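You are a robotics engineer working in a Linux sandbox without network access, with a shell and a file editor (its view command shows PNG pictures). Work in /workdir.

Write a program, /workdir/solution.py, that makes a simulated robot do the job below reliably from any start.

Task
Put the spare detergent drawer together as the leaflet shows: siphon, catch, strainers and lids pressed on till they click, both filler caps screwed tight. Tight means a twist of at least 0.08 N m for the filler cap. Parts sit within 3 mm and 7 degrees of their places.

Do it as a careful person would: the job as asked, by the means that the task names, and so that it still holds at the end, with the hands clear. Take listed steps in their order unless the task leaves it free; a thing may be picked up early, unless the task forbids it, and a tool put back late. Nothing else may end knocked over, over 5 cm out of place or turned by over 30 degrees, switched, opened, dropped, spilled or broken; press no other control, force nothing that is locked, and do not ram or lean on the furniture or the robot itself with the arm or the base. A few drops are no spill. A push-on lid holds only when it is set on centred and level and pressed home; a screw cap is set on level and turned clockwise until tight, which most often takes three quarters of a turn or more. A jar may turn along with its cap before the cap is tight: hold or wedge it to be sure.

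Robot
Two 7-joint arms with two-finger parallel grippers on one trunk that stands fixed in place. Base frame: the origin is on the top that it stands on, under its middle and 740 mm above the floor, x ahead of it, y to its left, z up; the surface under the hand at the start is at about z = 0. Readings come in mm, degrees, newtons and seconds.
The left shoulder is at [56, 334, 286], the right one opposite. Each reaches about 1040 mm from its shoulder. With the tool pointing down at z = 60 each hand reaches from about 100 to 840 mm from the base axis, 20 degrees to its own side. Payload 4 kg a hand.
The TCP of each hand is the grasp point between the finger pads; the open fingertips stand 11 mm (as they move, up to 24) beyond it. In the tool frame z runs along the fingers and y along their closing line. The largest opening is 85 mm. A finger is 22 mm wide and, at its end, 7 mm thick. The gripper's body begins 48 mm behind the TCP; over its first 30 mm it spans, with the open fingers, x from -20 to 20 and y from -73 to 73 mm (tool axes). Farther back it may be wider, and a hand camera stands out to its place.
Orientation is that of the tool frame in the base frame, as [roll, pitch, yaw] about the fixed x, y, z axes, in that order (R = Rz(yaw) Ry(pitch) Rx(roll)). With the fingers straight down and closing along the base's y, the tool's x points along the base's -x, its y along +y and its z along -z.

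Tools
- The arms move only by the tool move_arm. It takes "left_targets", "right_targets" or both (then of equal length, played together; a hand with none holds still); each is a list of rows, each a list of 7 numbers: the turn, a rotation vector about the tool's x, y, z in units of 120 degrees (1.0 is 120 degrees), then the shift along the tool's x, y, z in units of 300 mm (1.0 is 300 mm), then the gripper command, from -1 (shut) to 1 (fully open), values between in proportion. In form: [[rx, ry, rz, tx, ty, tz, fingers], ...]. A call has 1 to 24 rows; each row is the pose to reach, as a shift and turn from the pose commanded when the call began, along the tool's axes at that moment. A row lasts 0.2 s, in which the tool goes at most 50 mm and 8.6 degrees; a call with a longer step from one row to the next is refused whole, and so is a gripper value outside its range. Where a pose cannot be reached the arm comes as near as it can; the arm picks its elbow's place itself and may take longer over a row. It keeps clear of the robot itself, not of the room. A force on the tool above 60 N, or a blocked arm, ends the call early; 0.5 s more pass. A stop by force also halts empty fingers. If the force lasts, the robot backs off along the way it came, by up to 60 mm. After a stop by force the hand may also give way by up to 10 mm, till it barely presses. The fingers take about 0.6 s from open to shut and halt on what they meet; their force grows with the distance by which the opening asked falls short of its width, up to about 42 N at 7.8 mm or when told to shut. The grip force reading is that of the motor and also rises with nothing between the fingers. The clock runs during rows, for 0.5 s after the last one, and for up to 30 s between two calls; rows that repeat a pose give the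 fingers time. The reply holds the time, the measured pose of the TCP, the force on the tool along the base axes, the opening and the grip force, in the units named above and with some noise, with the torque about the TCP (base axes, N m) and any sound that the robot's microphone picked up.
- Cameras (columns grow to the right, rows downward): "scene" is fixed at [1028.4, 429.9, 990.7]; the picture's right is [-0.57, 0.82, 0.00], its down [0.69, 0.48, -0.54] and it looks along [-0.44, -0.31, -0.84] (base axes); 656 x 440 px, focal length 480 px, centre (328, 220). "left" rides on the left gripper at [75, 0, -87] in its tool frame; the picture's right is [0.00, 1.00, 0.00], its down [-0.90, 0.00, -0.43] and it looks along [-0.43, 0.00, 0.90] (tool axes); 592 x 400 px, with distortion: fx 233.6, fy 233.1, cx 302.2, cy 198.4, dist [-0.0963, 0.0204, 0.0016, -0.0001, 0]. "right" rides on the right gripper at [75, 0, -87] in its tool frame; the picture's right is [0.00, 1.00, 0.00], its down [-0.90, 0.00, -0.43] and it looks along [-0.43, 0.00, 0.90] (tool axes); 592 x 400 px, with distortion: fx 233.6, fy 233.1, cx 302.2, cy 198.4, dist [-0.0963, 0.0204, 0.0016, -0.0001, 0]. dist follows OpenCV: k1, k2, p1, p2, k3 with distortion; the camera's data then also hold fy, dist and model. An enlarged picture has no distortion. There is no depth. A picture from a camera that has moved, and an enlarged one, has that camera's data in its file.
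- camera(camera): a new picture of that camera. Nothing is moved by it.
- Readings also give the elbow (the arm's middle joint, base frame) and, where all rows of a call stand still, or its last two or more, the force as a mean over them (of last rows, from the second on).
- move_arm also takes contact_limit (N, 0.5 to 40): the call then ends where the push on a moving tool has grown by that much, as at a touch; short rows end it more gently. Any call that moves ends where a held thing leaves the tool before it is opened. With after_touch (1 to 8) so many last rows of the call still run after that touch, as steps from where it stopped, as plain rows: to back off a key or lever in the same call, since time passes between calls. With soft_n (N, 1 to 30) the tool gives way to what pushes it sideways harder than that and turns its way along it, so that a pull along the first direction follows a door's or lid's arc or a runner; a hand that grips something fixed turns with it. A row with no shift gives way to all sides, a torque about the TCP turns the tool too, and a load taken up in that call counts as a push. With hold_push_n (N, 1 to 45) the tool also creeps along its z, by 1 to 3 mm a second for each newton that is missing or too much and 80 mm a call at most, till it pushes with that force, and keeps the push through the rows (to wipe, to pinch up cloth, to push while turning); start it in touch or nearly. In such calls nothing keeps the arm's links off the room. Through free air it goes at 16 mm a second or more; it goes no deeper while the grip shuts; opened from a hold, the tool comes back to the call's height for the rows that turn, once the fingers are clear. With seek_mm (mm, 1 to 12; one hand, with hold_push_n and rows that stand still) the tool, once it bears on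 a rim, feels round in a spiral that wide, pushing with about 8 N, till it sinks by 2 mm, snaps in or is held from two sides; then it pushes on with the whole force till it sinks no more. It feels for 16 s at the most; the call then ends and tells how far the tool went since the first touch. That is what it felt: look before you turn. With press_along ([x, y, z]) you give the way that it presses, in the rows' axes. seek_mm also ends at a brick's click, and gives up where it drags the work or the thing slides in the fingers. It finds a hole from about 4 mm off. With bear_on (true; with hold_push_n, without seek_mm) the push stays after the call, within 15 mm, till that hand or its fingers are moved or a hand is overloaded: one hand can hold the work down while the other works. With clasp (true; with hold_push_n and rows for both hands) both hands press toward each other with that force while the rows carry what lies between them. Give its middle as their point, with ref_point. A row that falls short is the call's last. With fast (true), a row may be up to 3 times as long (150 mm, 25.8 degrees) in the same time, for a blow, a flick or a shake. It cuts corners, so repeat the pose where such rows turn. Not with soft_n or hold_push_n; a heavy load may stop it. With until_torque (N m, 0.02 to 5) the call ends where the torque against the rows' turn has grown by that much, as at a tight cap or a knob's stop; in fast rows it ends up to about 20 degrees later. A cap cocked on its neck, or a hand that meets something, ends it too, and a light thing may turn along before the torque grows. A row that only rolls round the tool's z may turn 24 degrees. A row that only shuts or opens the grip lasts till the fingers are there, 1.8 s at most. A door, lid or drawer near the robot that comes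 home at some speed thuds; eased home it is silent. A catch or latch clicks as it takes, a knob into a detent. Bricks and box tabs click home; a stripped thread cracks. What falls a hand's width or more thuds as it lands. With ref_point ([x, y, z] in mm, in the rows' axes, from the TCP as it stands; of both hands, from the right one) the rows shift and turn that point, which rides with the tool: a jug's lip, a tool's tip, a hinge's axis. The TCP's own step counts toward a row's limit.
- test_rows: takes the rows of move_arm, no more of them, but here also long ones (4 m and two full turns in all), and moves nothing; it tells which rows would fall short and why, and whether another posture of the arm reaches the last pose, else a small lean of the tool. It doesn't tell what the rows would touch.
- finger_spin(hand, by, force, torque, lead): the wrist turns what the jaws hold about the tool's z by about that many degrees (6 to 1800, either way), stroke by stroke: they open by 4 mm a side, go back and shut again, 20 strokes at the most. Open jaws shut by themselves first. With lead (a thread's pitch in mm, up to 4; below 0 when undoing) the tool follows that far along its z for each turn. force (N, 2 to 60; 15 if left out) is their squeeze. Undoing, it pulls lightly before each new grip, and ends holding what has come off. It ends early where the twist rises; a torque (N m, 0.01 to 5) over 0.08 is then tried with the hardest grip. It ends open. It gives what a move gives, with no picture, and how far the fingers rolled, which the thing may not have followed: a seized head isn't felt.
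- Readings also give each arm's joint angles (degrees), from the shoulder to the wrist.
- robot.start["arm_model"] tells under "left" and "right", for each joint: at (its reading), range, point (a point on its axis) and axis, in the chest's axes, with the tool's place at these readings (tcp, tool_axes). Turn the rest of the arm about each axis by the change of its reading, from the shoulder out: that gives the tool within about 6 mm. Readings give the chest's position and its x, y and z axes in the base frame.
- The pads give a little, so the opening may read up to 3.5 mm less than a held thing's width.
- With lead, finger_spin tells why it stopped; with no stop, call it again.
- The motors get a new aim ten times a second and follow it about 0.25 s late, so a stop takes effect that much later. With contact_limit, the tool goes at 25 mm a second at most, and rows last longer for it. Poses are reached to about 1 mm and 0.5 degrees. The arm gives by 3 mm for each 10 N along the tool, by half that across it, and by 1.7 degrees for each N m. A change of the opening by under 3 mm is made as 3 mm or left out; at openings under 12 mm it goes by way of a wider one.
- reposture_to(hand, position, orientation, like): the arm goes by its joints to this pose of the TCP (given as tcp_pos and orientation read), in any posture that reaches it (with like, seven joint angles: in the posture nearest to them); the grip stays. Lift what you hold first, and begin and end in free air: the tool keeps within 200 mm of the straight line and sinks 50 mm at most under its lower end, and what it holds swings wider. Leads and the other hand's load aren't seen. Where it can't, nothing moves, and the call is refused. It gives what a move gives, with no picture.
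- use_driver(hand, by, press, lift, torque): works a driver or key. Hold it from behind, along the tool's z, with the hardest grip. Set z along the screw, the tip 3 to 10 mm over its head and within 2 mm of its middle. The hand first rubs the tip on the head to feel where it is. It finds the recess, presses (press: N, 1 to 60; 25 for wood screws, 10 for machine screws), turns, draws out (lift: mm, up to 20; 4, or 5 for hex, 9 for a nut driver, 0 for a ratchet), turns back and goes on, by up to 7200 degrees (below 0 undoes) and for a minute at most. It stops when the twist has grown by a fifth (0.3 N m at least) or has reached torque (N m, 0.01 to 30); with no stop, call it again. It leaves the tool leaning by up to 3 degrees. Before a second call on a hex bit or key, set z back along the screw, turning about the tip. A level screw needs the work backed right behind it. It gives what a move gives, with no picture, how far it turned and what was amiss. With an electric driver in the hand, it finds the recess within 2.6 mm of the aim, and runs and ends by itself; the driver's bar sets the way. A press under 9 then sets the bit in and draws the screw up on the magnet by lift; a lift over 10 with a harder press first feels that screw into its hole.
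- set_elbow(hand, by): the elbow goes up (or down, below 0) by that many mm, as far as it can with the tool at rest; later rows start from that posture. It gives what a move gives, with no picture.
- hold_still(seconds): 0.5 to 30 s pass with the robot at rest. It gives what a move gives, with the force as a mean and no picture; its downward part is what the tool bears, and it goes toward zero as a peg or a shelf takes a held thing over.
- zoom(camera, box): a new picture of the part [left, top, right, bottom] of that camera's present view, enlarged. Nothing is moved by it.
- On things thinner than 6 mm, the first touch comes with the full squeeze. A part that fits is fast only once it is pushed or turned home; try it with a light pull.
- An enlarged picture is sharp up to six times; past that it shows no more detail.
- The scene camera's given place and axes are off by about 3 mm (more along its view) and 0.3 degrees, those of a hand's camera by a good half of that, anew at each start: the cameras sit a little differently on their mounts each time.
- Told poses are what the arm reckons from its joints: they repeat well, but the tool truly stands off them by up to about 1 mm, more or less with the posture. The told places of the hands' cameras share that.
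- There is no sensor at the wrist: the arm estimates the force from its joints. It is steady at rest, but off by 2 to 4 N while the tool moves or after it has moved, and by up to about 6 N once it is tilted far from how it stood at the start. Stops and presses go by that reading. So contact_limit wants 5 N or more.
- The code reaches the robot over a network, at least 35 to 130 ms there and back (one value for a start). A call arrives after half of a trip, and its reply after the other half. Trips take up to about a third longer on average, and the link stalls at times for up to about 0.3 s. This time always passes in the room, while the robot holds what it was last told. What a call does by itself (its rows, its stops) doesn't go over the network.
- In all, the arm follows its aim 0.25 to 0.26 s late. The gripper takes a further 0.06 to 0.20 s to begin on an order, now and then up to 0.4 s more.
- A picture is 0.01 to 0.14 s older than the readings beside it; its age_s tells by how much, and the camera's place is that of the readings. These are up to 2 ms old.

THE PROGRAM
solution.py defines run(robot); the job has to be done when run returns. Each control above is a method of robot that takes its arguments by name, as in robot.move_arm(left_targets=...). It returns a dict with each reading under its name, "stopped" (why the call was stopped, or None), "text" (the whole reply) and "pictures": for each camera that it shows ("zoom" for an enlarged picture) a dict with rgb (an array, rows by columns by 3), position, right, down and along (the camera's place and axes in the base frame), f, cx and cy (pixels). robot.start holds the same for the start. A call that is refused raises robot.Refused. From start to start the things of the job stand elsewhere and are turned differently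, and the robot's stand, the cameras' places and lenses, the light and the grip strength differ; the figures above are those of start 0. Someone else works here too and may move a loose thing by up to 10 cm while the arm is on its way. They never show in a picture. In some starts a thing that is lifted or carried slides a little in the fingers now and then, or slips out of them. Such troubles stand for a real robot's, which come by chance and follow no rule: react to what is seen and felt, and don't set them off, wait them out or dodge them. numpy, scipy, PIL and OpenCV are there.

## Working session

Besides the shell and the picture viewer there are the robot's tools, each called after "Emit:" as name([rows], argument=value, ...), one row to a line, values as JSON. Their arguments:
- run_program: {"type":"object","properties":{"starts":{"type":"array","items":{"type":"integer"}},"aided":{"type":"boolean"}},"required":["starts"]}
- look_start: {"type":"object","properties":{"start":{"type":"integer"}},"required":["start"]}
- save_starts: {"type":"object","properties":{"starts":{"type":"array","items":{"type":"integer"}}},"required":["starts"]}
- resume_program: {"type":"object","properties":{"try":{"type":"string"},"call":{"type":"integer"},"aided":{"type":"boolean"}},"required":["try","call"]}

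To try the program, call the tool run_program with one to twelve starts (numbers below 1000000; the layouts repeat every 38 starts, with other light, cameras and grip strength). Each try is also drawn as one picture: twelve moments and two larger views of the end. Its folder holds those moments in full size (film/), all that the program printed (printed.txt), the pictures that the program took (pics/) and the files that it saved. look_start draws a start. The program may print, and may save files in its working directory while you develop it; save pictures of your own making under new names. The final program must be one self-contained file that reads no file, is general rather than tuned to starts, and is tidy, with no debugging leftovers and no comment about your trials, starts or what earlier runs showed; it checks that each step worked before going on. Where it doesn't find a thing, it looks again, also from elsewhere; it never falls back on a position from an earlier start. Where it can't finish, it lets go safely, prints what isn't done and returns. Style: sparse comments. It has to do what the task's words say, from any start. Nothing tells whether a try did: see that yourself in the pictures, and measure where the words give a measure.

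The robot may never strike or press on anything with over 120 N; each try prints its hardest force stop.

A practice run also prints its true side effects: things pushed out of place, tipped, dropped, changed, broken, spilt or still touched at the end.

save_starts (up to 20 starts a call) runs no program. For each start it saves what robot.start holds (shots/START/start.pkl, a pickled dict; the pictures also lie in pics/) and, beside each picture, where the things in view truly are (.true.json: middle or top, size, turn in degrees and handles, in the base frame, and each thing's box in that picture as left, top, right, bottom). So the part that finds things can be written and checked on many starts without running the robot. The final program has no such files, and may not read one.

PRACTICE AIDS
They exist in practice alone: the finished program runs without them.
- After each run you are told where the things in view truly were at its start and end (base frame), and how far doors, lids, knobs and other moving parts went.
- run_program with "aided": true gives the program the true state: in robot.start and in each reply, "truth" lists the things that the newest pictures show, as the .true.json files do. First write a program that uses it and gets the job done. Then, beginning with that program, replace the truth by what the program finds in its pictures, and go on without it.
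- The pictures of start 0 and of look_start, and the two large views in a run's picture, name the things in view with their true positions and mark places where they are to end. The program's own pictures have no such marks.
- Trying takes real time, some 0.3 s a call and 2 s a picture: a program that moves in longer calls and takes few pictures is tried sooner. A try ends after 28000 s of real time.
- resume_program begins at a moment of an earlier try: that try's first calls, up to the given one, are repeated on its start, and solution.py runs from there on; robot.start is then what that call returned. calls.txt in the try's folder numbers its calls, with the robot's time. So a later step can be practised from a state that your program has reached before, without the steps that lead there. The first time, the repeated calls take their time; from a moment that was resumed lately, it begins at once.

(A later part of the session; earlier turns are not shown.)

View /workdir/v/m.png

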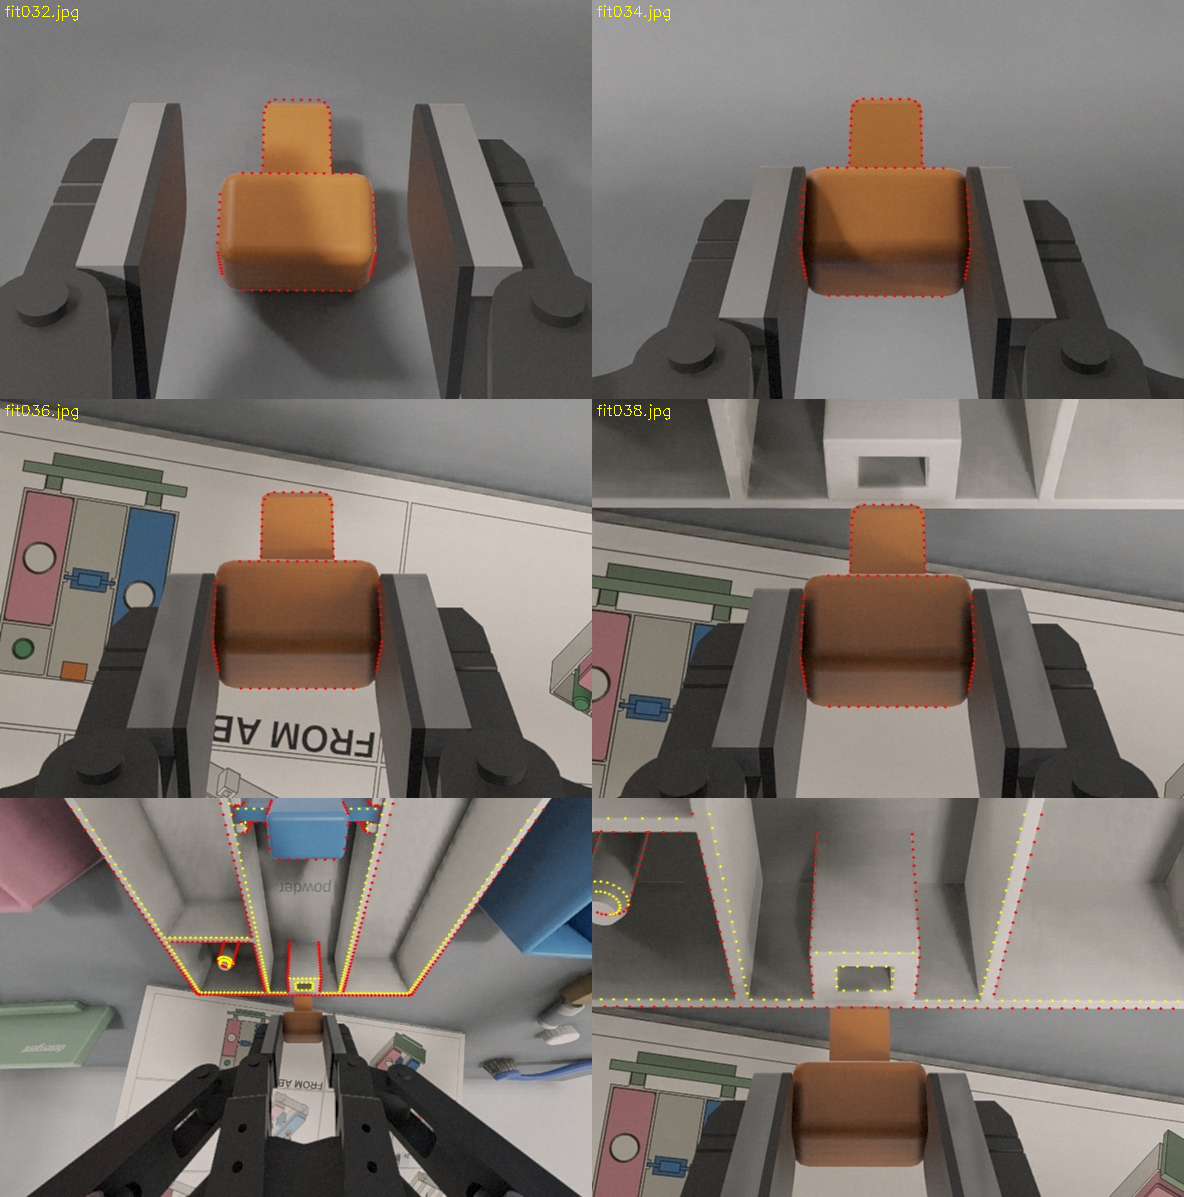

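```bash
cd /workdir && wc -l src/*.py && cat src/a_geometry.py src/b_parts.py
```

```text
  235 src/a_geometry.py
  279 src/b_parts.py
  190 src/c_vision.py
   87 src/d_arm.py
  126 src/e_hand.py
  310 src/f_plan.py
  120 src/g_search.py
  268 src/h_sight.py
  310 src/i_job.py
 1925 total
import contextlib
import functools
import itertools
import types

import cv2
import numpy as np
from scipy.ndimage import gaussian_filter1d
from scipy.sparse.csgraph import dijkstra
from scipy.spatial import ConvexHull, Delaunay
from scipy.spatial.transform import Rotation

X, Y, Z = np.eye(3)
CORNERS = np.array(list(itertools.product((-1.0, 1.0), repeat=3)))
PLAY = 4.0  # mm by which each finger opens off a part


# ---------------------------------------------------------------- poses

def unit(v):
    return v / (np.linalg.norm(v, axis=-1, keepdims=True) + 1e-12)


def turn(axis, degrees):
    return Rotation.from_rotvec(np.radians(degrees) * np.asarray(axis, float)).as_matrix()


def pose(R=None, p=(0, 0, 0)):
    T = np.eye(4)
    T[:3, :3] = np.eye(3) if R is None else R
    T[:3, 3] = p
    return T


def inverse(T):
    out = np.zeros_like(T)
    out[..., :3, :3] = np.swapaxes(T[..., :3, :3], -1, -2)
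    out[..., :3, 3] = -np.einsum('...ji,...j->...i', T[..., :3, :3], T[..., :3, 3])
    out[..., 3, 3] = 1
    return out


def apply(T, points):
    return np.asarray(points, float) @ T[:3, :3].T + T[:3, 3]


def shifted(T, by):
    out = T.copy()
    out[..., :3, 3] += by
    return out


def twisted(T, twist, about):
    """T shifted by twist[:3] and turned by the rotation vector twist[3:] about a point."""
    R = Rotation.from_rotvec(twist[3:]).as_matrix()
    return pose(R @ T[:3, :3], R @ (T[:3, 3] - about) + about + twist[:3])


def angle_between(A, B):
    trace = np.einsum('...ij,...ij->...', A[..., :3, :3], B[..., :3, :3])
    return np.degrees(np.arccos(np.clip((trace - 1) / 2, -1, 1)))


def aligned(a, b):
    """The smallest rotation that takes direction a to direction b."""
    axis = np.cross(a, b)
    if np.linalg.norm(axis) < 1e-9:
        axis = np.cross(a, X if abs(a[0]) < 0.9 else Y)
    return turn(unit(axis), np.degrees(np.arccos(np.clip(a @ b, -1, 1))))


# ---------------------------------------------------------------- shapes

class Boxes:
    """Oriented boxes, each swollen by a margin; the poses may carry one leading batch axis."""

    def __init__(self, poses, half, margin=0.0):
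        self.poses, self.half = np.array(poses, float), np.array(half, float)
        self.margin = np.broadcast_to(margin, len(self.half))

    def at(self, T, margin=0.0):
        return Boxes(T[..., None, :, :] @ self.poses, self.half, self.margin + margin)

    def __add__(self, other):
        return Boxes(np.concatenate([self.poses, other.poses], -3), np.r_[self.half, other.half],
                     np.r_[self.margin, other.margin])

    def flat(self):
        count = self.poses.size // (16 * len(self.half))
        return Boxes(self.poses.reshape(-1, 4, 4), np.tile(self.half, (count, 1)), np.tile(self.margin, count))

    def beyond(self, normals):
        """How far each member of the batch reaches along each normal."""
        poses = self.poses.reshape(-1, len(self.half), 4, 4)
        reach = (np.abs(normals @ poses[..., :3, :3]) * self.half[:, None]).sum(-1)
        return (poses[..., :3, 3] @ normals.T + reach + self.margin[:, None]).max(1)

    def gap(self, fixed, enough=20.0):
        """The least gap to some fixed boxes for each member of the batch, by separating axes."""
        poses = self.poses.reshape(-1, len(self.half), 4, 4)
        least = np.full(len(poses), enough)
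        bulk = np.linalg.norm(self.half, axis=1) + self.margin + enough
        for back, half, margin in zip(inverse(fixed.poses), fixed.half, fixed.margin):
            t = poses[..., :3, 3] @ back[:3, :3].T + back[:3, 3]
            n, a = np.nonzero((np.maximum(np.abs(t) - half, 0) ** 2).sum(-1) < (bulk + margin) ** 2)
            if not len(n):
                continue
            t, mine = t[n, a], self.half[a]
            edges = np.swapaxes(back[:3, :3] @ poses[n, a, :3, :3], 1, 2)
            nearest = t - (np.clip((edges @ t[..., None])[..., 0], -mine, mine)[:, None] @ edges)[:, 0]
            axes = np.concatenate([np.broadcast_to(np.eye(3), edges.shape), edges,
                                   unit(np.stack([t - np.clip(t, -half, half), nearest], 1) + 1e-6)]
                                  + [unit(np.cross(edges, axis) + 1e-6) for axis in np.eye(3)], 1)
            apart = np.abs(axes @ t[..., None]) - np.abs(axes @ np.swapaxes(edges, 1, 2)) @ mine[..., None]
            apart = apart[..., 0] - np.abs(axes) @ half
            np.minimum.at(least, n, apart.max(1) - self.margin[a] - margin)
        return least


def balls(centres, radius):
    poses = np.tile(np.eye(4), np.shape(centres)[:-1] + (1, 1))
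    poses[..., :3, 3] = centres
    return Boxes(poses, np.zeros((poses.shape[-3], 3)), radius)


class Solid:
    """A convex piece, its edges rounded by the given radius."""

    def __init__(self, points, radius=0.0, axes=np.eye(3)):
        self.points, self.radius = np.asarray(points, float), radius
        hull = ConvexHull(self.points)
        _, first, face = np.unique(np.round(hull.equations, 4) + 0.0, axis=0,
                                   return_index=True, return_inverse=True)
        face = face.ravel()
        self.planes = hull.equations[first].copy()
        self.planes[:, 3] -= radius
        self.edges = []
        for i, corners in enumerate(hull.simplices):
            for k, j in enumerate(hull.neighbors[i]):
                if face[i] < face[j]:
                    a, b = self.points[np.delete(corners, k)]
                    self.edges.append((a, b, self.planes[face[i], :3], self.planes[face[j], :3]))
        along = self.points @ axes
        self.box = pose(axes, axes @ (along.min(0) + along.max(0)) / 2), np.ptp(along, axis=0) / 2 + radius

    def distance(self, points):
        return (points @ self.planes[:, :3].T + self.planes[:, 3]).max(-1)


def block(x, y, z, radius=0.0):
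    spans = [(-s / 2, s / 2) if np.isscalar(s) else sorted(s) for s in (x, y, z)]
    return Solid(list(itertools.product(*[(a + radius, b - radius) for a, b in spans])), radius)


def circle(diameter, z, at=(0, 0), sides=24):
    a = np.arange(sides) * 2 * np.pi / sides
    return np.c_[at[0] + diameter / 2 * np.cos(a), at[1] + diameter / 2 * np.sin(a), np.full(sides, float(z))]


def oblong(x, y, z, at=(0, 0)):
    return np.array([[at[0] + u * x / 2, at[1] + v * y / 2, z] for u, v in ((1, 1), (-1, 1), (-1, -1), (1, -1))])


def lathe(profile, at=(0, 0)):
    return Solid(np.vstack([circle(d, z, at) for d, z in profile]))


class Shape:
    """Convex solids plus lines drawn on them, with points sampled along all edges."""

    def __init__(self, solids, marks=(), step=3.0):
        self.solids, self.marks = solids, marks
        self.planes = np.vstack([s.planes for s in solids])
        self.first_plane = np.cumsum([0] + [len(s.planes) for s in solids[:-1]])
        self.corners = np.vstack([s.points for s in solids])
        self.low = np.min([s.points.min(0) - s.radius for s in solids], 0)
        self.high = np.max([s.points.max(0) + s.radius for s in solids], 0)
        self.middle = (self.low + self.high) / 2
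        self.reach = np.linalg.norm(self.high - self.low) / 2
        self.boxes = Boxes(*zip(*(s.box for s in solids)))
        rows = []

        def sample(a, b, n1, n2, radius, crease, owner):
            length = np.linalg.norm(b - a)
            count = max(1, int(round(length / step)))
            for t in (np.arange(count) + 0.5) / count:
                rows.append(np.r_[a + t * (b - a), (b - a) / length, n1, n2, radius, crease, length / count, owner])

        for index, solid in enumerate(solids):
            for a, b, n1, n2 in solid.edges:
                sample(a, b, n1, n2, solid.radius, n1 @ n2 < 0.9 and solid.radius < 1.1, index)
        rows = np.array(rows)
        open_edge = np.ones(len(rows), bool)
        for n, other in ((rows[:, 6:9], rows[:, 9:12]), (rows[:, 9:12], rows[:, 6:9])):
            inward = -unit(other - n * (other * n).sum(1, keepdims=True))
            probe = rows[:, :3] + n * (rows[:, 12:13] + 0.1) + 0.2 * inward
            open_edge &= np.min([s.distance(probe) for s in solids], 0) > 0
        rows = list(rows[open_edge])
        for loop, normal in marks:
            for a, b in zip(loop, np.roll(loop, -1, 0)):
                n = unit((a + b) / 2 - loop.mean(0)) if normal is None else np.asarray(normal, float)
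                sample(a, b, n, n, 0.0, True, -1)
        rows = np.array(rows)
        self.at, self.along, self.n1, self.n2 = rows[:, :3], rows[:, 3:6], rows[:, 6:9], rows[:, 9:12]
        self.radius, self.crease, self.length = rows[:, 12], rows[:, 13] > 0, rows[:, 14]
        self.foreign = rows[:, 15:16] != np.arange(len(solids))

    @classmethod
    def joined(cls, pieces):
        """One shape made of several, each with its offset."""
        return cls([Solid(solid.points + at, solid.radius) for shape, at in pieces for solid in shape.solids],
                   [(loop + at, normal) for shape, at in pieces for loop, normal in shape.marks])

    def hides(self, eye, points, counted=True, slack=0.3):
        """Which points (shape frame) lie behind the shape as seen from eye."""
        near = self.planes[:, :3] @ eye + self.planes[:, 3] + slack
        far = points @ self.planes[:, :3].T + self.planes[:, 3] + slack
        cut = near / np.where(np.abs(near - far) < 1e-9, 1e-9, near - far)
        enter = np.where(near > 0, np.where(far < 0, cut, 2.0), 0.0)
        leave = np.where((near <= 0) & (far > 0), cut, 1.0)
        crossed = np.maximum.reduceat(enter, self.first_plane, 1) < np.minimum.reduceat(leave, self.first_plane, 1)
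        return (crossed & counted).any(1)

    def edges_from(self, eye):
        """The edge points seen from eye: place, direction, outward normal, length, on the outline or not."""
        ray = unit(eye - self.at)
        f1, f2 = (self.n1 * ray).sum(1) > 0, (self.n2 * ray).sum(1) > 0
        rim = f1 != f2
        across = np.cross(self.along, ray)
        keep = (rim | (self.crease & f1 & f2)) & (np.linalg.norm(across, axis=1) > 0.2)
        out = unit(across) * np.where((across * (self.n1 + self.n2)).sum(1) < 0, -1, 1)[:, None]
        at = self.at + np.where(rim[:, None], out, unit(self.n1 + self.n2)) * self.radius[:, None]
        keep[keep] = ~self.hides(eye, at[keep], self.foreign[keep])
        length = self.length * np.linalg.norm(across, axis=1)
        return at[keep], self.along[keep], out[keep], length[keep], rim[keep]


# ---------------------------------------------------------------- the gripper and the things (mm)

def fingertip(opening):
    """How far the fingertips stand beyond the TCP."""
    return np.sqrt(57.5 ** 2 - (opening / 2 - 5.7) ** 2) - 33


def pad_spans(opening, play=0.0):
    tip = fingertip(opening)
    return [(22, (s * opening / 2, s * (opening / 2 + play + thick)), (tip - 38, tip - short))
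            for s in (1, -1) for thick, short in ((7, 0), (13.5, 6.5))]


@functools.cache
def finger_shape(opening):
    """What the gripper hides from a camera."""
    tip, y = fingertip(opening), opening / 2
    outline = [(y, tip - 36), (y + 15, tip - 36), (y + 35, tip - 44), (min(y, 8), -58), (73, -70), (73, -97), (8, -97)]
    links = [Solid([(x, s * y, z) for x in (-19, 19) for y, z in outline]) for s in (1, -1)]
    return Shape([block(*span) for span in pad_spans(opening)] + links + [block(46, 70, (-100, -47))], step=20)


@functools.cache
def limb_shape(length):
    return Shape([lathe([(60, -45), (104, -15), (104, length + 15), (60, length + 45)])], step=200)


@functools.cache
def gripper_boxes(opening, play=PLAY):
    """The room that the gripper needs while it opens from a hold, with a safety margin."""
    tip, wide = fingertip(opening), opening + 2 * play
    spans = pad_spans(opening, play) + [
        (31, wide + 30, (tip - 44, tip - 36)), (36, wide + 66, (tip - 56, tip - 43)),
        (40, min(146, wide + 90), (tip - 72, tip - 56)), (40, 146, (-97, tip - 72)), (76, 84, (-185, -78)),
        ((37, 99), 30, (-125, -81)), ((-57, -30), 36, (-119, -80)), ((33, 80), 92, (-162, -141))]
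    return Boxes(*zip(*(block(*span).box for span in spans)), [0.8] * 4 + [1.5, 2, 3, 4, 3, 5, 4, 5])


def pad_shape(opening):
    """The two finger pads, to find the camera's place by."""
    tip, bend = fingertip(opening), np.radians(np.linspace(0, 90, 5))
    outline = np.r_[np.c_[6.2 + 4.7 * np.cos(bend), tip - 4.7 + 4.7 * np.sin(bend)], [[10.9, tip - 37.2]]]
    pads = [Solid([(u * x, s * (opening / 2 + y), z) for x, z in outline for u in (1, -1) for y in (0, 6.6)])
            for s in (1, -1)]
    seams = [(np.array([(10.9, s * (opening / 2 + 1.5), tip - z) for z in (4.7, 37.2)]), X) for s in (1, -1)]
    return Shape(pads, seams, 1)


def holds(shape, zone, across, up, floors, places=(0,), cost=0.0, steepest=60, spins=(0,)):
    """Grasps that close across a zone, leaning from the up direction, the pads' lowest corner on a floor."""
    low, high = np.array([(-s / 2, s / 2) if np.isscalar(s) else s for s in zone], float).T
    side, middle, width = np.cross(up, across), (low + high) / 2, (high - low) @ np.abs(across)
    grid = np.array(list(itertools.product(*(np.arange(a, b + 0.1) if not n else [(a + b) / 2]
                                             for a, b, n in zip(low, high, across)))))
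    offsets = np.array([0, -2, 2, -4, 4, -6, 6, -8, 8, -10, 10])
    for place, floor, angle, way in itertools.product(places, floors, range(-steepest, steepest + 1, 15), (1, -1)):
        ahead = turn(across, angle) @ -up
        R = np.c_[np.cross(way * across, ahead), way * across, ahead]
        tips = middle + (place + offsets[:, None]) * side + (floor + 11 * abs(ahead @ side) - middle @ up) * up
        tools = np.array([pose(R, tip - fingertip(width) * ahead) for tip in tips])
        costs = np.where(gripper_boxes(width + 2).at(tools).gap(shape.boxes) > 0, 0.04 * np.abs(offsets), np.inf)
        for k, tip in enumerate(tips):
            pad = (grid - tip) @ R
            pad = pad[(np.abs(pad[:, 0]) < 9.6) & (pad[:, 2] < -1) & (pad[:, 2] > -36)]
            span = np.linalg.norm(np.ptp(pad, axis=0)) if len(pad) else 0
            costs[k] += 30 / span if span > 5 else np.inf
        if np.isfinite(costs.min()):
            for spin_ in spins:
                yield pose(turn(Z, spin_)) @ tools[costs.argmin()], width, cost + costs.min() + 0.02 * abs(place)


def chroma(rgb):
    logs = np.log(np.asarray(rgb, np.float32) + 6)
    return logs[..., 0] - logs[..., 1], logs[..., 2] - logs[..., 1]


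def hue(angle, full, width):
    """How much pixels, balanced so that the table is grey 100, look like a colour (0 to 1)."""
    c, s = np.float32(np.cos(np.radians(angle))), np.float32(np.sin(np.radians(angle)))

    def likeness(rgb):
        a, b = chroma(rgb)
        along, aside = a * c + b * s, b * c - a * s
        return np.clip(along / full, 0, 1) * np.exp(-(aside / (0.04 + width * np.abs(along))) ** 2)
    return likeness


def pale(bright, warm):
    """Likewise for things that are brighter and warmer than the table but have no colour."""
    def likeness(rgb):
        a, b = chroma(rgb)
        level = np.log(np.asarray(rgb, np.float32).mean(-1) / 100 + 0.01)
        return np.maximum(np.minimum(bright * level + warm * (a - b), 2.5 - np.hypot(a, b) / 0.1), -0.5)
    return likeness


blue, pink, orange, tan = hue(146, 0.45, 0.25), hue(10, 0.3, 0.3), hue(-54, 0.65, 0.3), hue(-64, 0.4, 0.2)
green, pale_green = hue(217, 0.45, 0.2), hue(236, 0.18, 0.25)
white, cream = pale(0.8, 1.5), pale(0.15, 5)


class Grasps:
    """Tool poses in a thing's frame, with their widths and costs."""

    def __init__(self, rows):
        self.poses, self.widths, self.costs = (np.array(column) for column in zip(*rows))


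class Kind:
    """A sort of thing: shape, colour, symmetry about z, ways to lie (the usual one first) and grasps."""

    def __init__(self, shape, tint, turns=1, downs=(-Z,), zones=(), coloured=None):
        self.shape, self.tint, self.turns, self.coloured = shape, tint, turns, coloured or shape
        self.symmetries = np.array([pose(turn(Z, 360 * k / turns)) for k in range(turns)])
        self.rests = [pose(aligned(unit(np.array(down, float)), -Z)) for down in downs]
        for rest in self.rests:
            rest[:2, 3] = -apply(rest, shape.middle)[:2]
            rest[2, 3] = max(solid.radius - apply(rest, solid.points)[:, 2].min() for solid in shape.solids)
        self.zones = zones

    def grasps(self):
        return Grasps(row for zone in self.zones for row in holds(self.shape, *zone))


def peg(x, y, top, tip, at=(0, 0)):
    return Solid(np.vstack([oblong(x, y, top, at), oblong(x, y, tip + 2, at), oblong(x - 2.4, y, tip, at)]))


def tray_kind():
    solids = [block(170, 200, (0, 3.8)), block((29, 83), (44.5, 47.5), (1, 45)), block(24, (80, 99), (1, 45)),
              lathe([(10, 1), (10, 36.5), (7, 38)], (56.25, 72.25))]
    marks = [(oblong(12.8, 8.8, 45, (0, 89)), Z)]
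    for s in (1, -1):
        solids += [block((85 * s, 82 * s), 200, (0, 45)), block(170, (100 * s, 97 * s), (0, 45)),
                   block((27.5 * s, 30.5 * s), 198, (1, 45)), block((46 * s, 64 * s), (-116, -99), (0, 40))]
        solids += [block((23.6 * s, 29 * s), y, (1, 43)) for y in ((-15.4, -12.6), (-7.4, -4.6))]
        marks.append((oblong(9.1, 9.1, 40, (55 * s, -108.1)), Z))
    return Kind(Shape(solids, marks), cream)


def flap_kind():
    shape = Shape([block(38, 22, (0, 4), 1), block(54, 4, (0.5, 40), 0.5), block(24, 12, (40, 64), 1.5)], step=2)
    faces, sides = (22, 12, (41, 63)), (24, 10, (41, 63))
    return Kind(shape, blue, 2, (-Z, (0, -12, 1)), [(faces, Y, Z, (44,)), (sides, X, Z, (44,), (0,), 0.3),
                                                    (sides, X, Y, (-4.5,), (0,), 0.5)])


def catch_kind():
    shape = Shape([block(26, 18, (0, 16), 3), peg(12, 8, 1, -16)], step=1.5)
    long_way, short_way, stem = (26, 12, (3, 13)), (20, 18, (3, 13)), (12, 8, (-15, -3))
    return Kind(shape, orange, 2, (-Y, -X, Z, (0, -3, -1), (-7, 0, -3)), [
        (long_way, X, Z, (1.8,)), (short_way, Y, Z, (1.8,), (0,), 0.3),
        (long_way, X, Y, (-7.5,)), ((8, 8, (-16, 16)), Z, Y, (-7.5,), (0,), 2),
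        (short_way, Y, X, (-9,)), (long_way, X, -Z, (-14,)),
        (stem, X, Y, (-7.5,), (4.5,), 0.5, 30), (stem, Y, X, (-9,), (-4.5,), 1, 0), (stem, X, -Z, (3,), (0,), 0, 0)])


def tube_kind(diameter, length, tint, bands=()):
    profile = [(diameter, 0), (diameter, length - 2), (diameter - 4, length)]
    marks = [(circle(diameter, z), None) for z in bands] + [(circle(diameter / 2 - 0.7, 0), -Z)]
    ends = Shape([lathe([profile[0], (diameter, bands[0])]), lathe([(diameter, bands[1])] + profile[1:])]) if bands else None
    line, table = (diameter, 0, (0, length - 2)), 1.5 - diameter / 2
    return Kind(Shape([lathe(profile)], marks, 1.5), tint, 24, (-Y, -Z, Z), [
        (line, X, Z, (length - 17, length - 23), (0,), 0, 30), (line, X, -Z, (-17,), (0,), 0, 30),
        (line, X, Y, (table,), (8 - length / 2, 0, length / 2 - 9)),
        ((12, 12, (0, length)), Z, Y, (table,), (0,), 2)], ends)


def tank_kind(length, tint):
    solids = [block(48, length - 2, (0, 3)), lathe([(8, 2), (8, 15.5), (6, 16.5)])]
    for s in (1, -1):
        solids += [block((25 * s, 22 * s), length - 2, (0, 60), 1.2),
                   block(48, (s * length / 2, s * (length / 2 - 3)), (0, 60), 1.2)]
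    sides, places = (50, 110, (0, 60)), (0, -length / 5, length / 5)
    return Kind(Shape(solids), tint, 2, (-Z, -X, Z), [
        (sides, X, Z, (44,), places, 0, 45), (sides, X, -Z, (-18,), places, 0, 30),
        (((22, 25), 110, (0, 60)), Z, X, (8,), places, 1, 30)])


def lid_kind(length, tint):
    plug = np.vstack([oblong(43, length - 7, 7), oblong(43, length - 7, 2), oblong(39, length - 7, 0)])
    top = np.vstack([oblong(48.4 - a, length - 1.6 - b, z) for a, b in ((0, 6), (2, 2), (6, 0)) for z in (7.3, 9.7)])
    shape = Shape([Solid(top, 0.8), Solid(plug), lathe([(24, 8), (24, 21.3), (22, 22.5)])], [(circle(18, 22.5), Z)])
    neck, plate, places = (0, 24, (11, 21)), (50, 130, (7, 10)), (0, -45, 45)
    return Kind(shape, tint, 2, (-Z, Z, (-6, 0, 7)), [
        (neck, Y, Z, (12,), (0,), 0, 45), (neck, Y, Z, (12,), (0,), 0.7, 45, (45, 90, 135)),
        (plate, X, Z, (1.5,), places, 3), (plate, X, -Z, (-15,), places, 1, 30)])


def cap_kind():
    shape = Shape([lathe([(34, 0), (34, 12.8), (31.4, 16)])], [(circle(25.5, 0), -Z)], 2)
    line = (35, 0, (0, 14))
    return Kind(shape, white, 24, (-Z, Z, -Y), [(line, X, Z, (1.8,)), (line, X, -Z, (-14.2,)), (line, X, Y, (-9,))])


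def front_kind():
    solids = [block(180, (-12, 0), (0, 74), 2), block(112, (-26, -9), (0, 12), 2)]
    for x in (55, -55):
        solids += [block((x - 8, x + 8), (-2, 14), (39, 46), 0.8), peg(8, 8, 41, 18.3, (x, 9.3))]
    edges = (120, (-10, -2), (0, 74))
    return Kind(Shape(solids), pale_green, 1, (-Z, (0, -62, 14), Y), [
        ((130, (-12, 0), (20, 72)), Y, Z, (48,), (0, -30, 30)),
        (edges, Z, Y, (-11,), (0, -28, 28), 2, 30), (edges, Z, -Y, (-4,), (0, -28, 28), 2, 30)])


def leaflet_kind():
    lean = turn(X, 63.1)
    panel = Solid(block(420, 297, 2).points @ lean.T + (0, -29.3, 133), axes=lean)
    prop = Solid([(x, y, z) for x in (-205, 205) for y, z in ((-94, 0), (96, 0), (-26, 130))], axes=lean)
    return Kind(Shape([panel, prop], step=8), cream, coloured=Shape([panel], step=8))


def block_kind():
    return Kind(Shape([block(40, 40, (0, 18))], step=2), tan, 4)


class Thing:
    """A thing in the room. Its pose is kept relative to what bears it: a hand, another thing or the table.

    A part goes entry mm deep into its seat on its parent, and finds the way in from play mm aside.
    """

    def __init__(self, name, kind, parent=None, seat=(0, 0, 0), entry=0.0, play=(0, 0), joint='loose'):
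        self.name, self.kind, self.shape = name, kind, kind.shape
        self.parent, self.seat, self.entry, self.play, self.joint = parent, pose(p=seat), entry, play, joint
        self.base = self.local = self.gripped = self.sure = self.last_seen = None
        self.fast, self.trust, self.mishaps = False, 0.0, 0

    @property
    def T(self):
        return self.local if self.base is None else self.base.T @ self.local

    @property
    def known(self):
        return self.local is not None

    @property
    def middle(self):
        return apply(self.T, self.shape.middle)

    @property
    def home(self):
        """Where the thing belongs in the finished drawer."""
        return self.T if self.parent is None else self.parent.home @ self.seat

    @property
    def offset(self):
        """Where the part's foot is, seen from its seat."""
        return (inverse(self.home) @ self.T)[:3, 3]

    def put(self, T, base=None):
        self.base, self.local = base, T if base is None else inverse(base.T) @ T

    def forget(self):
        self.last_seen = self.middle if self.known else self.last_seen
        self.base = self.local = None
        self.fast, self.trust = False, 0.0


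def the_things():
    """The leaflet, the tray, the wooden block and the parts in the leaflet's order."""
    tray, strainer, cap = Thing('tray', tray_kind()), tube_kind(18, 48, white, (8, 34)), cap_kind()
    sides = (('detergent', 192, blue, (-56.25, 0, 3.8)), ('softener', 140, pink, (56.25, -26.25, 3.8)))
    tanks = [Thing(f'{name} tank', tank_kind(length, tint), tray, seat, 41.2, (0.7, 0.7))
             for name, length, tint, seat in sides]
    lids = [Thing(f'{name} lid', lid_kind(length, tint), tank, (0, 0, 53.5), 6.5, (1.2, 0.5), 'click')
            for (name, length, tint, _), tank in zip(sides, tanks)]
    return Thing('leaflet', leaflet_kind()), tray, Thing('block', block_kind()), [
        Thing('powder flap', flap_kind(), tray, (0, -10, 3.8), 41.2, (0.5, 0.6)),
        Thing('release catch', catch_kind(), tray, (0, 89, 45), 16, (0.9, 0.45), 'click'),
        Thing('siphon cap', tube_kind(22, 60, green), tray, (56.25, 72.25, 6.2), 31.8, (1.2, 1.2), 'click'),
        *tanks,
        *(Thing(f'strainer of the {tank.name}', strainer, tank, (0, 0, 4.4), 12.1, (1.0, 1.0), 'click') for tank in tanks),
        *lids,
        *(Thing(f'filler cap of the {lid.name}', cap, lid, (0, 0, 12.6), 9.9, (0.9, 0.9), 'screw') for lid in lids),
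        Thing('drawer front', front_kind(), tray, (0, -117.4, 1), 20.7, (1.0, 0.55))]
```

```bash
cd /workdir && cat src/d_arm.py src/e_hand.py
```

```text
# ---------------------------------------------------------------- arm kinematics

def spin(axis, radians):
    return Rotation.from_rotvec(np.asarray(radians)[..., None] * axis).as_matrix()


def wrap(degrees):
    return (degrees + 180) % 360 - 180


class Arm:
    """Batch kinematics of one arm, from the model that the robot gives."""

    def __init__(self, model, chest):
        points, axes = apply(chest, model['point']), unit(np.array(model['axis']) @ chest[:3, :3].T)
        tool = chest @ pose(Rotation.from_matrix(np.array(model['tool_axes']).T).as_matrix(), model['tcp'])
        for j, reading in enumerate(model['at']):
            undo = twisted(np.eye(4), np.r_[0, 0, 0, -np.radians(reading) * axes[j]], points[j])
            points[j + 1:], axes[j + 1:] = apply(undo, points[j + 1:]), axes[j + 1:] @ undo[:3, :3].T
            tool = undo @ tool
        self.points, self.axes, self.tool = points, axes, tool
        self.limits = np.array(model['range'], float)
        self.shoulder = np.r_[points[0, :2], points[1, 2]]
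        self.upper, self.fore, self.hand = np.diff([points[1, 2], points[3, 2], points[5, 2], tool[2, 3]])
        self.sense = np.sign(axes.sum(1))

    def forward(self, q):
        """Joint points, joint axes and tool poses for rows of joint angles."""
        q = np.radians(np.atleast_2d(q))
        R, p = np.tile(np.eye(3), (len(q), 1, 1)), np.zeros((len(q), 3))
        points, axes = [], []
        for j in range(7):
            points.append(R @ self.points[j] + p)
            axes.append(R @ self.axes[j])
            R = R @ spin(self.axes[j], q[:, j])
            p = points[-1] - R @ self.points[j]
        T = np.tile(np.eye(4), (len(q), 1, 1))
        T[:, :3, :3], T[:, :3, 3] = R @ self.tool[:3, :3], R @ self.tool[:3, 3] + p
        return np.stack(points, 1), np.stack(axes, 1), T

    def follow(self, q, T, rounds=4):
        """Joint angles near q that reach the poses T, and whether they do."""
        q = np.array(np.atleast_2d(q), float)
        for k in range(rounds + 1):
            points, axes, now = self.forward(q)
            swing = Rotation.from_matrix(T[..., :3, :3] @ np.swapaxes(now[:, :3, :3], 1, 2)).as_rotvec()
            error = np.c_[(T[..., :3, 3] - now[:, :3, 3]) / 400, swing]
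            if k < rounds:
                J = np.concatenate([np.cross(axes, now[:, None, :3, 3] - points) / 400, axes], 2)
                pull = np.linalg.solve(np.swapaxes(J, 1, 2) @ J + 1e-4 * np.eye(6), error[..., None])
                q += np.clip(np.degrees((J @ pull)[..., 0]), -20, 20)
        return q, np.abs(error).max(1) < 0.003

    def postures(self, T, swivel):
        """Elbow-up joint angles for tool poses, the elbow swung aside by swivel degrees."""
        reach = T[:, :3, 3] - self.hand * T[:, :3, 2] - self.shoulder
        d = np.clip(np.linalg.norm(reach, axis=1), self.upper - self.fore + 1, self.upper + self.fore - 1)
        u = unit(reach)
        up = unit(Z - u * u[:, 2:])
        swivel = np.radians(swivel)[:, None]
        side = np.cos(swivel) * up + np.sin(swivel) * np.cross(u, up)
        lift = np.arccos((self.upper ** 2 + d * d - self.fore ** 2) / (2 * self.upper * d))[:, None]
        bend = np.arccos((d * d - self.upper ** 2 - self.fore ** 2) / (2 * self.upper * self.fore))
        z, x = np.cos(lift) * u + np.sin(lift) * side, np.sin(lift) * u - np.cos(lift) * side
        upper = np.stack([x, np.cross(z, x), z], 2)
        wrist = np.swapaxes(upper @ spin(Y, bend), 1, 2) @ T[:, :3, :3] @ self.tool[:3, :3].T

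        def euler(R):
            return np.c_[np.arctan2(R[:, 1, 2], R[:, 0, 2]), np.arccos(np.clip(R[:, 2, 2], -1, 1)),
                         np.arctan2(R[:, 2, 1], -R[:, 2, 0])]

        return wrap(np.degrees(np.c_[euler(upper), bend, euler(wrist)]) * self.sense)

    def links(self, q):
        """Balls round the arm's links, and the tool poses."""
        points, _, T = self.forward(q)
        shoulder, elbow, wrist = points[:, 1], points[:, 3], points[:, 5]
        centres = ([shoulder + t * (elbow - shoulder) for t in np.linspace(0.35, 1, 6)]
                   + [elbow + t * (wrist - elbow) for t in np.linspace(1 / 6, 1, 6)]
                   + [wrist + d * T[:, :3, 2] for d in (45, 90)])
        return balls(np.stack(centres, 1), [62] * 6 + [54] * 6 + [48] * 2), T

    def room(self, q):
        """Degrees left to the nearest joint limit."""
        return np.minimum(q - self.limits[:, 0], self.limits[:, 1] - q).min(-1)


# ---------------------------------------------------------------- one hand of the robot

CAMERA = pose(np.c_[Y, turn(Y, -25.5) @ -X, turn(Y, -25.5) @ Z], (75, 0, -87))


class Trouble(Exception):
    """A step did not go as planned."""


class Hand:
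    def __init__(self, robot, name):
        start = robot.start
        self.robot, self.name, self.other = robot, name, None
        self.arm = Arm(start['arm_model'][name], pose(np.array(start['chest axes']).T, start['chest position']))
        self.lens = start['pictures'][name]
        self.mount, self.balance = np.eye(4), np.ones(3)
        self.load, self.held_width = None, 0.0
        self.fingers, self.clicks, self.calibrated = 1.0, 0, False
        self.read(start)
        self.aim = self.T

    def read(self, reply):
        angles, position, self.q, self.force, self.moment = (
            np.array(reply[f'{self.name}_{key}'], float)
            for key in ('orientation', 'tcp_pos', 'joint angles', 'force', 'moment'))
        self.opening = float(reply[f'{self.name}_opening'])
        self.T = pose(Rotation.from_euler('xyz', angles, degrees=True).as_matrix(), position)

    def call(self, tool, aim=None, **arguments):
        """Run a tool of the robot and keep track of the pose that it is commanded to."""
        try:
            reply = getattr(self.robot, tool)(**arguments)
        except self.robot.Refused as refusal:
            raise Trouble(f'{tool} was refused: {refusal}')
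        self.read(reply)
        self.other.read(reply)
        self.clicks += any(word in str(reply.get('heard')) for word in ('snap', 'click'))
        self.aim = aim if aim is not None and not reply['stopped'] and self.is_at(aim, 1.5) else self.T
        return reply

    def is_at(self, T, slack):
        return np.linalg.norm(T[:3, 3] - self.T[:3, 3]) < slack and angle_between(T, self.T) < slack

    def rows(self, T, step=40.0, stay=0):
        change = inverse(self.aim) @ T
        swing = Rotation.from_matrix(change[:3, :3]).as_rotvec(degrees=True)
        count = int(max(np.linalg.norm(change[:3, 3]) / step, np.linalg.norm(swing) / 7)) + 1
        shares = np.minimum(np.arange(1, min(count + stay, 24) + 1) / min(count, 24), 1)
        return [[*map(float, share * np.r_[swing / 120, change[:3, 3] / 300]), self.fingers] for share in shares]

    def feel(self, T, step=40.0, stay=0, **options):
        """A straight move that may end early."""
        return self.call('move_arm', T, **{f'{self.name}_targets': self.rows(T, step, stay)}, **options)

    def move(self, T, step=40.0, **options):
        self.expect(self.feel(T, step, **options), T)

    def push(self, force, rows=8, roll=0.0):
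        """Press straight down with a force, perhaps rolling clockwise; the hand then still presses."""
        targets = self.rows(self.aim @ pose(turn(Z, roll)), stay=rows - 1)
        return self.call('move_arm', **{f'{self.name}_targets': targets},
                         hold_push_n=force, press_along=(-self.T[2, :3]).tolist())

    def expect(self, reply, T):
        if reply['stopped'] or not self.is_at(T, 4):
            raise Trouble(f'the {self.name} hand did not arrive: {reply["stopped"] or "out of reach"}')

    def set_fingers(self, opening):
        self.fingers = float(np.clip(opening / 42.5 - 1, -1, 1))

    def grip(self, opening):
        self.set_fingers(opening)
        return self.feel(self.aim)

    def swing(self, goal):
        """Go to a posture on a straight line in joint space, in pieces that keep the tool near its chord."""
        shares = np.linspace(0, 1, 9)[:, None]
        path = self.q + shares * (goal - self.q)
        tools = self.arm.forward(path)[2]
        places = tools[:, :3, 3]
        bow = np.linalg.norm(places - places[0] - shares * (places[-1] - places[0]), axis=1).max()
        if bow > 150 or places[:, 2].min() < places[[0, -1], 2].min() - 30:
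            self.swing(path[4])
            return self.swing(goal)
        angles = Rotation.from_matrix(tools[-1, :3, :3]).as_euler('xyz', degrees=True)
        self.expect(self.call('reposture_to', tools[-1], hand=self.name, position=places[-1].tolist(),
                              orientation=angles.tolist(), like=goal.tolist()), tools[-1])

    def boxes(self):
        """The gripper and its load, in the tool frame."""
        gripper = gripper_boxes(int(min(max(self.opening, 0), 85)))
        return gripper + self.load.shape.boxes.at(self.load.local, 2) if self.load else gripper

    def body(self, q):
        links, T = self.arm.links(q)
        return links + self.boxes().at(T)

    def blockers(self, q=None):
        """The shapes and poses of what the arm hides from a camera."""
        points, _, tools = self.arm.forward(self.q if q is None else q)
        T = self.T if q is None else tools[0]
        joints = [points[0, 1] * (1, 1, 0), *points[0, [1, 3, 5]], apply(T, -160 * Z)]
        limbs = [(limb_shape(round(np.linalg.norm(b - a), -1)), pose(aligned(Z, unit(b - a)), a))
                 for a, b in zip(joints, joints[1:])]
        return [(finger_shape(int(np.clip(self.opening, 0, 85))), T)] + limbs

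    def look(self, points=None):
        """A picture from the hand's camera, enlarged round some points or whole."""
        size = np.array(self.lens['rgb'].shape[1::-1], float)
        low, high = np.zeros(2), size
        if points is not None:
            local = apply(inverse(self.T @ CAMERA @ self.mount), points)
            flat = np.clip(local[:, :2] / np.maximum(local[:, 2:], 1), -1.4, 1.4)
            r2 = (flat ** 2).sum(1, keepdims=True)
            bent = flat * (1 + self.lens['dist'][0] * r2 + self.lens['dist'][1] * r2 ** 2)
            pixels = np.clip(bent * self.lens['f'] + (self.lens['cx'], self.lens['cy']), 0, size)
            half = size / 2 * max((np.ptp(pixels, axis=0) / size).max(), 1 / 6)
            middle = np.clip((pixels.min(0) + pixels.max(0)) / 2, half, size - half)
            low, high = middle - half, middle + half
        picture = self.robot.zoom(camera=self.name, box=np.r_[low, high].round(1).tolist())['pictures']['zoom']
        view = View(picture, self.mount, balance=self.balance)
        self.T = view.told @ inverse(CAMERA)
        view.blockers = self.blockers() + self.other.blockers()
        return view
```

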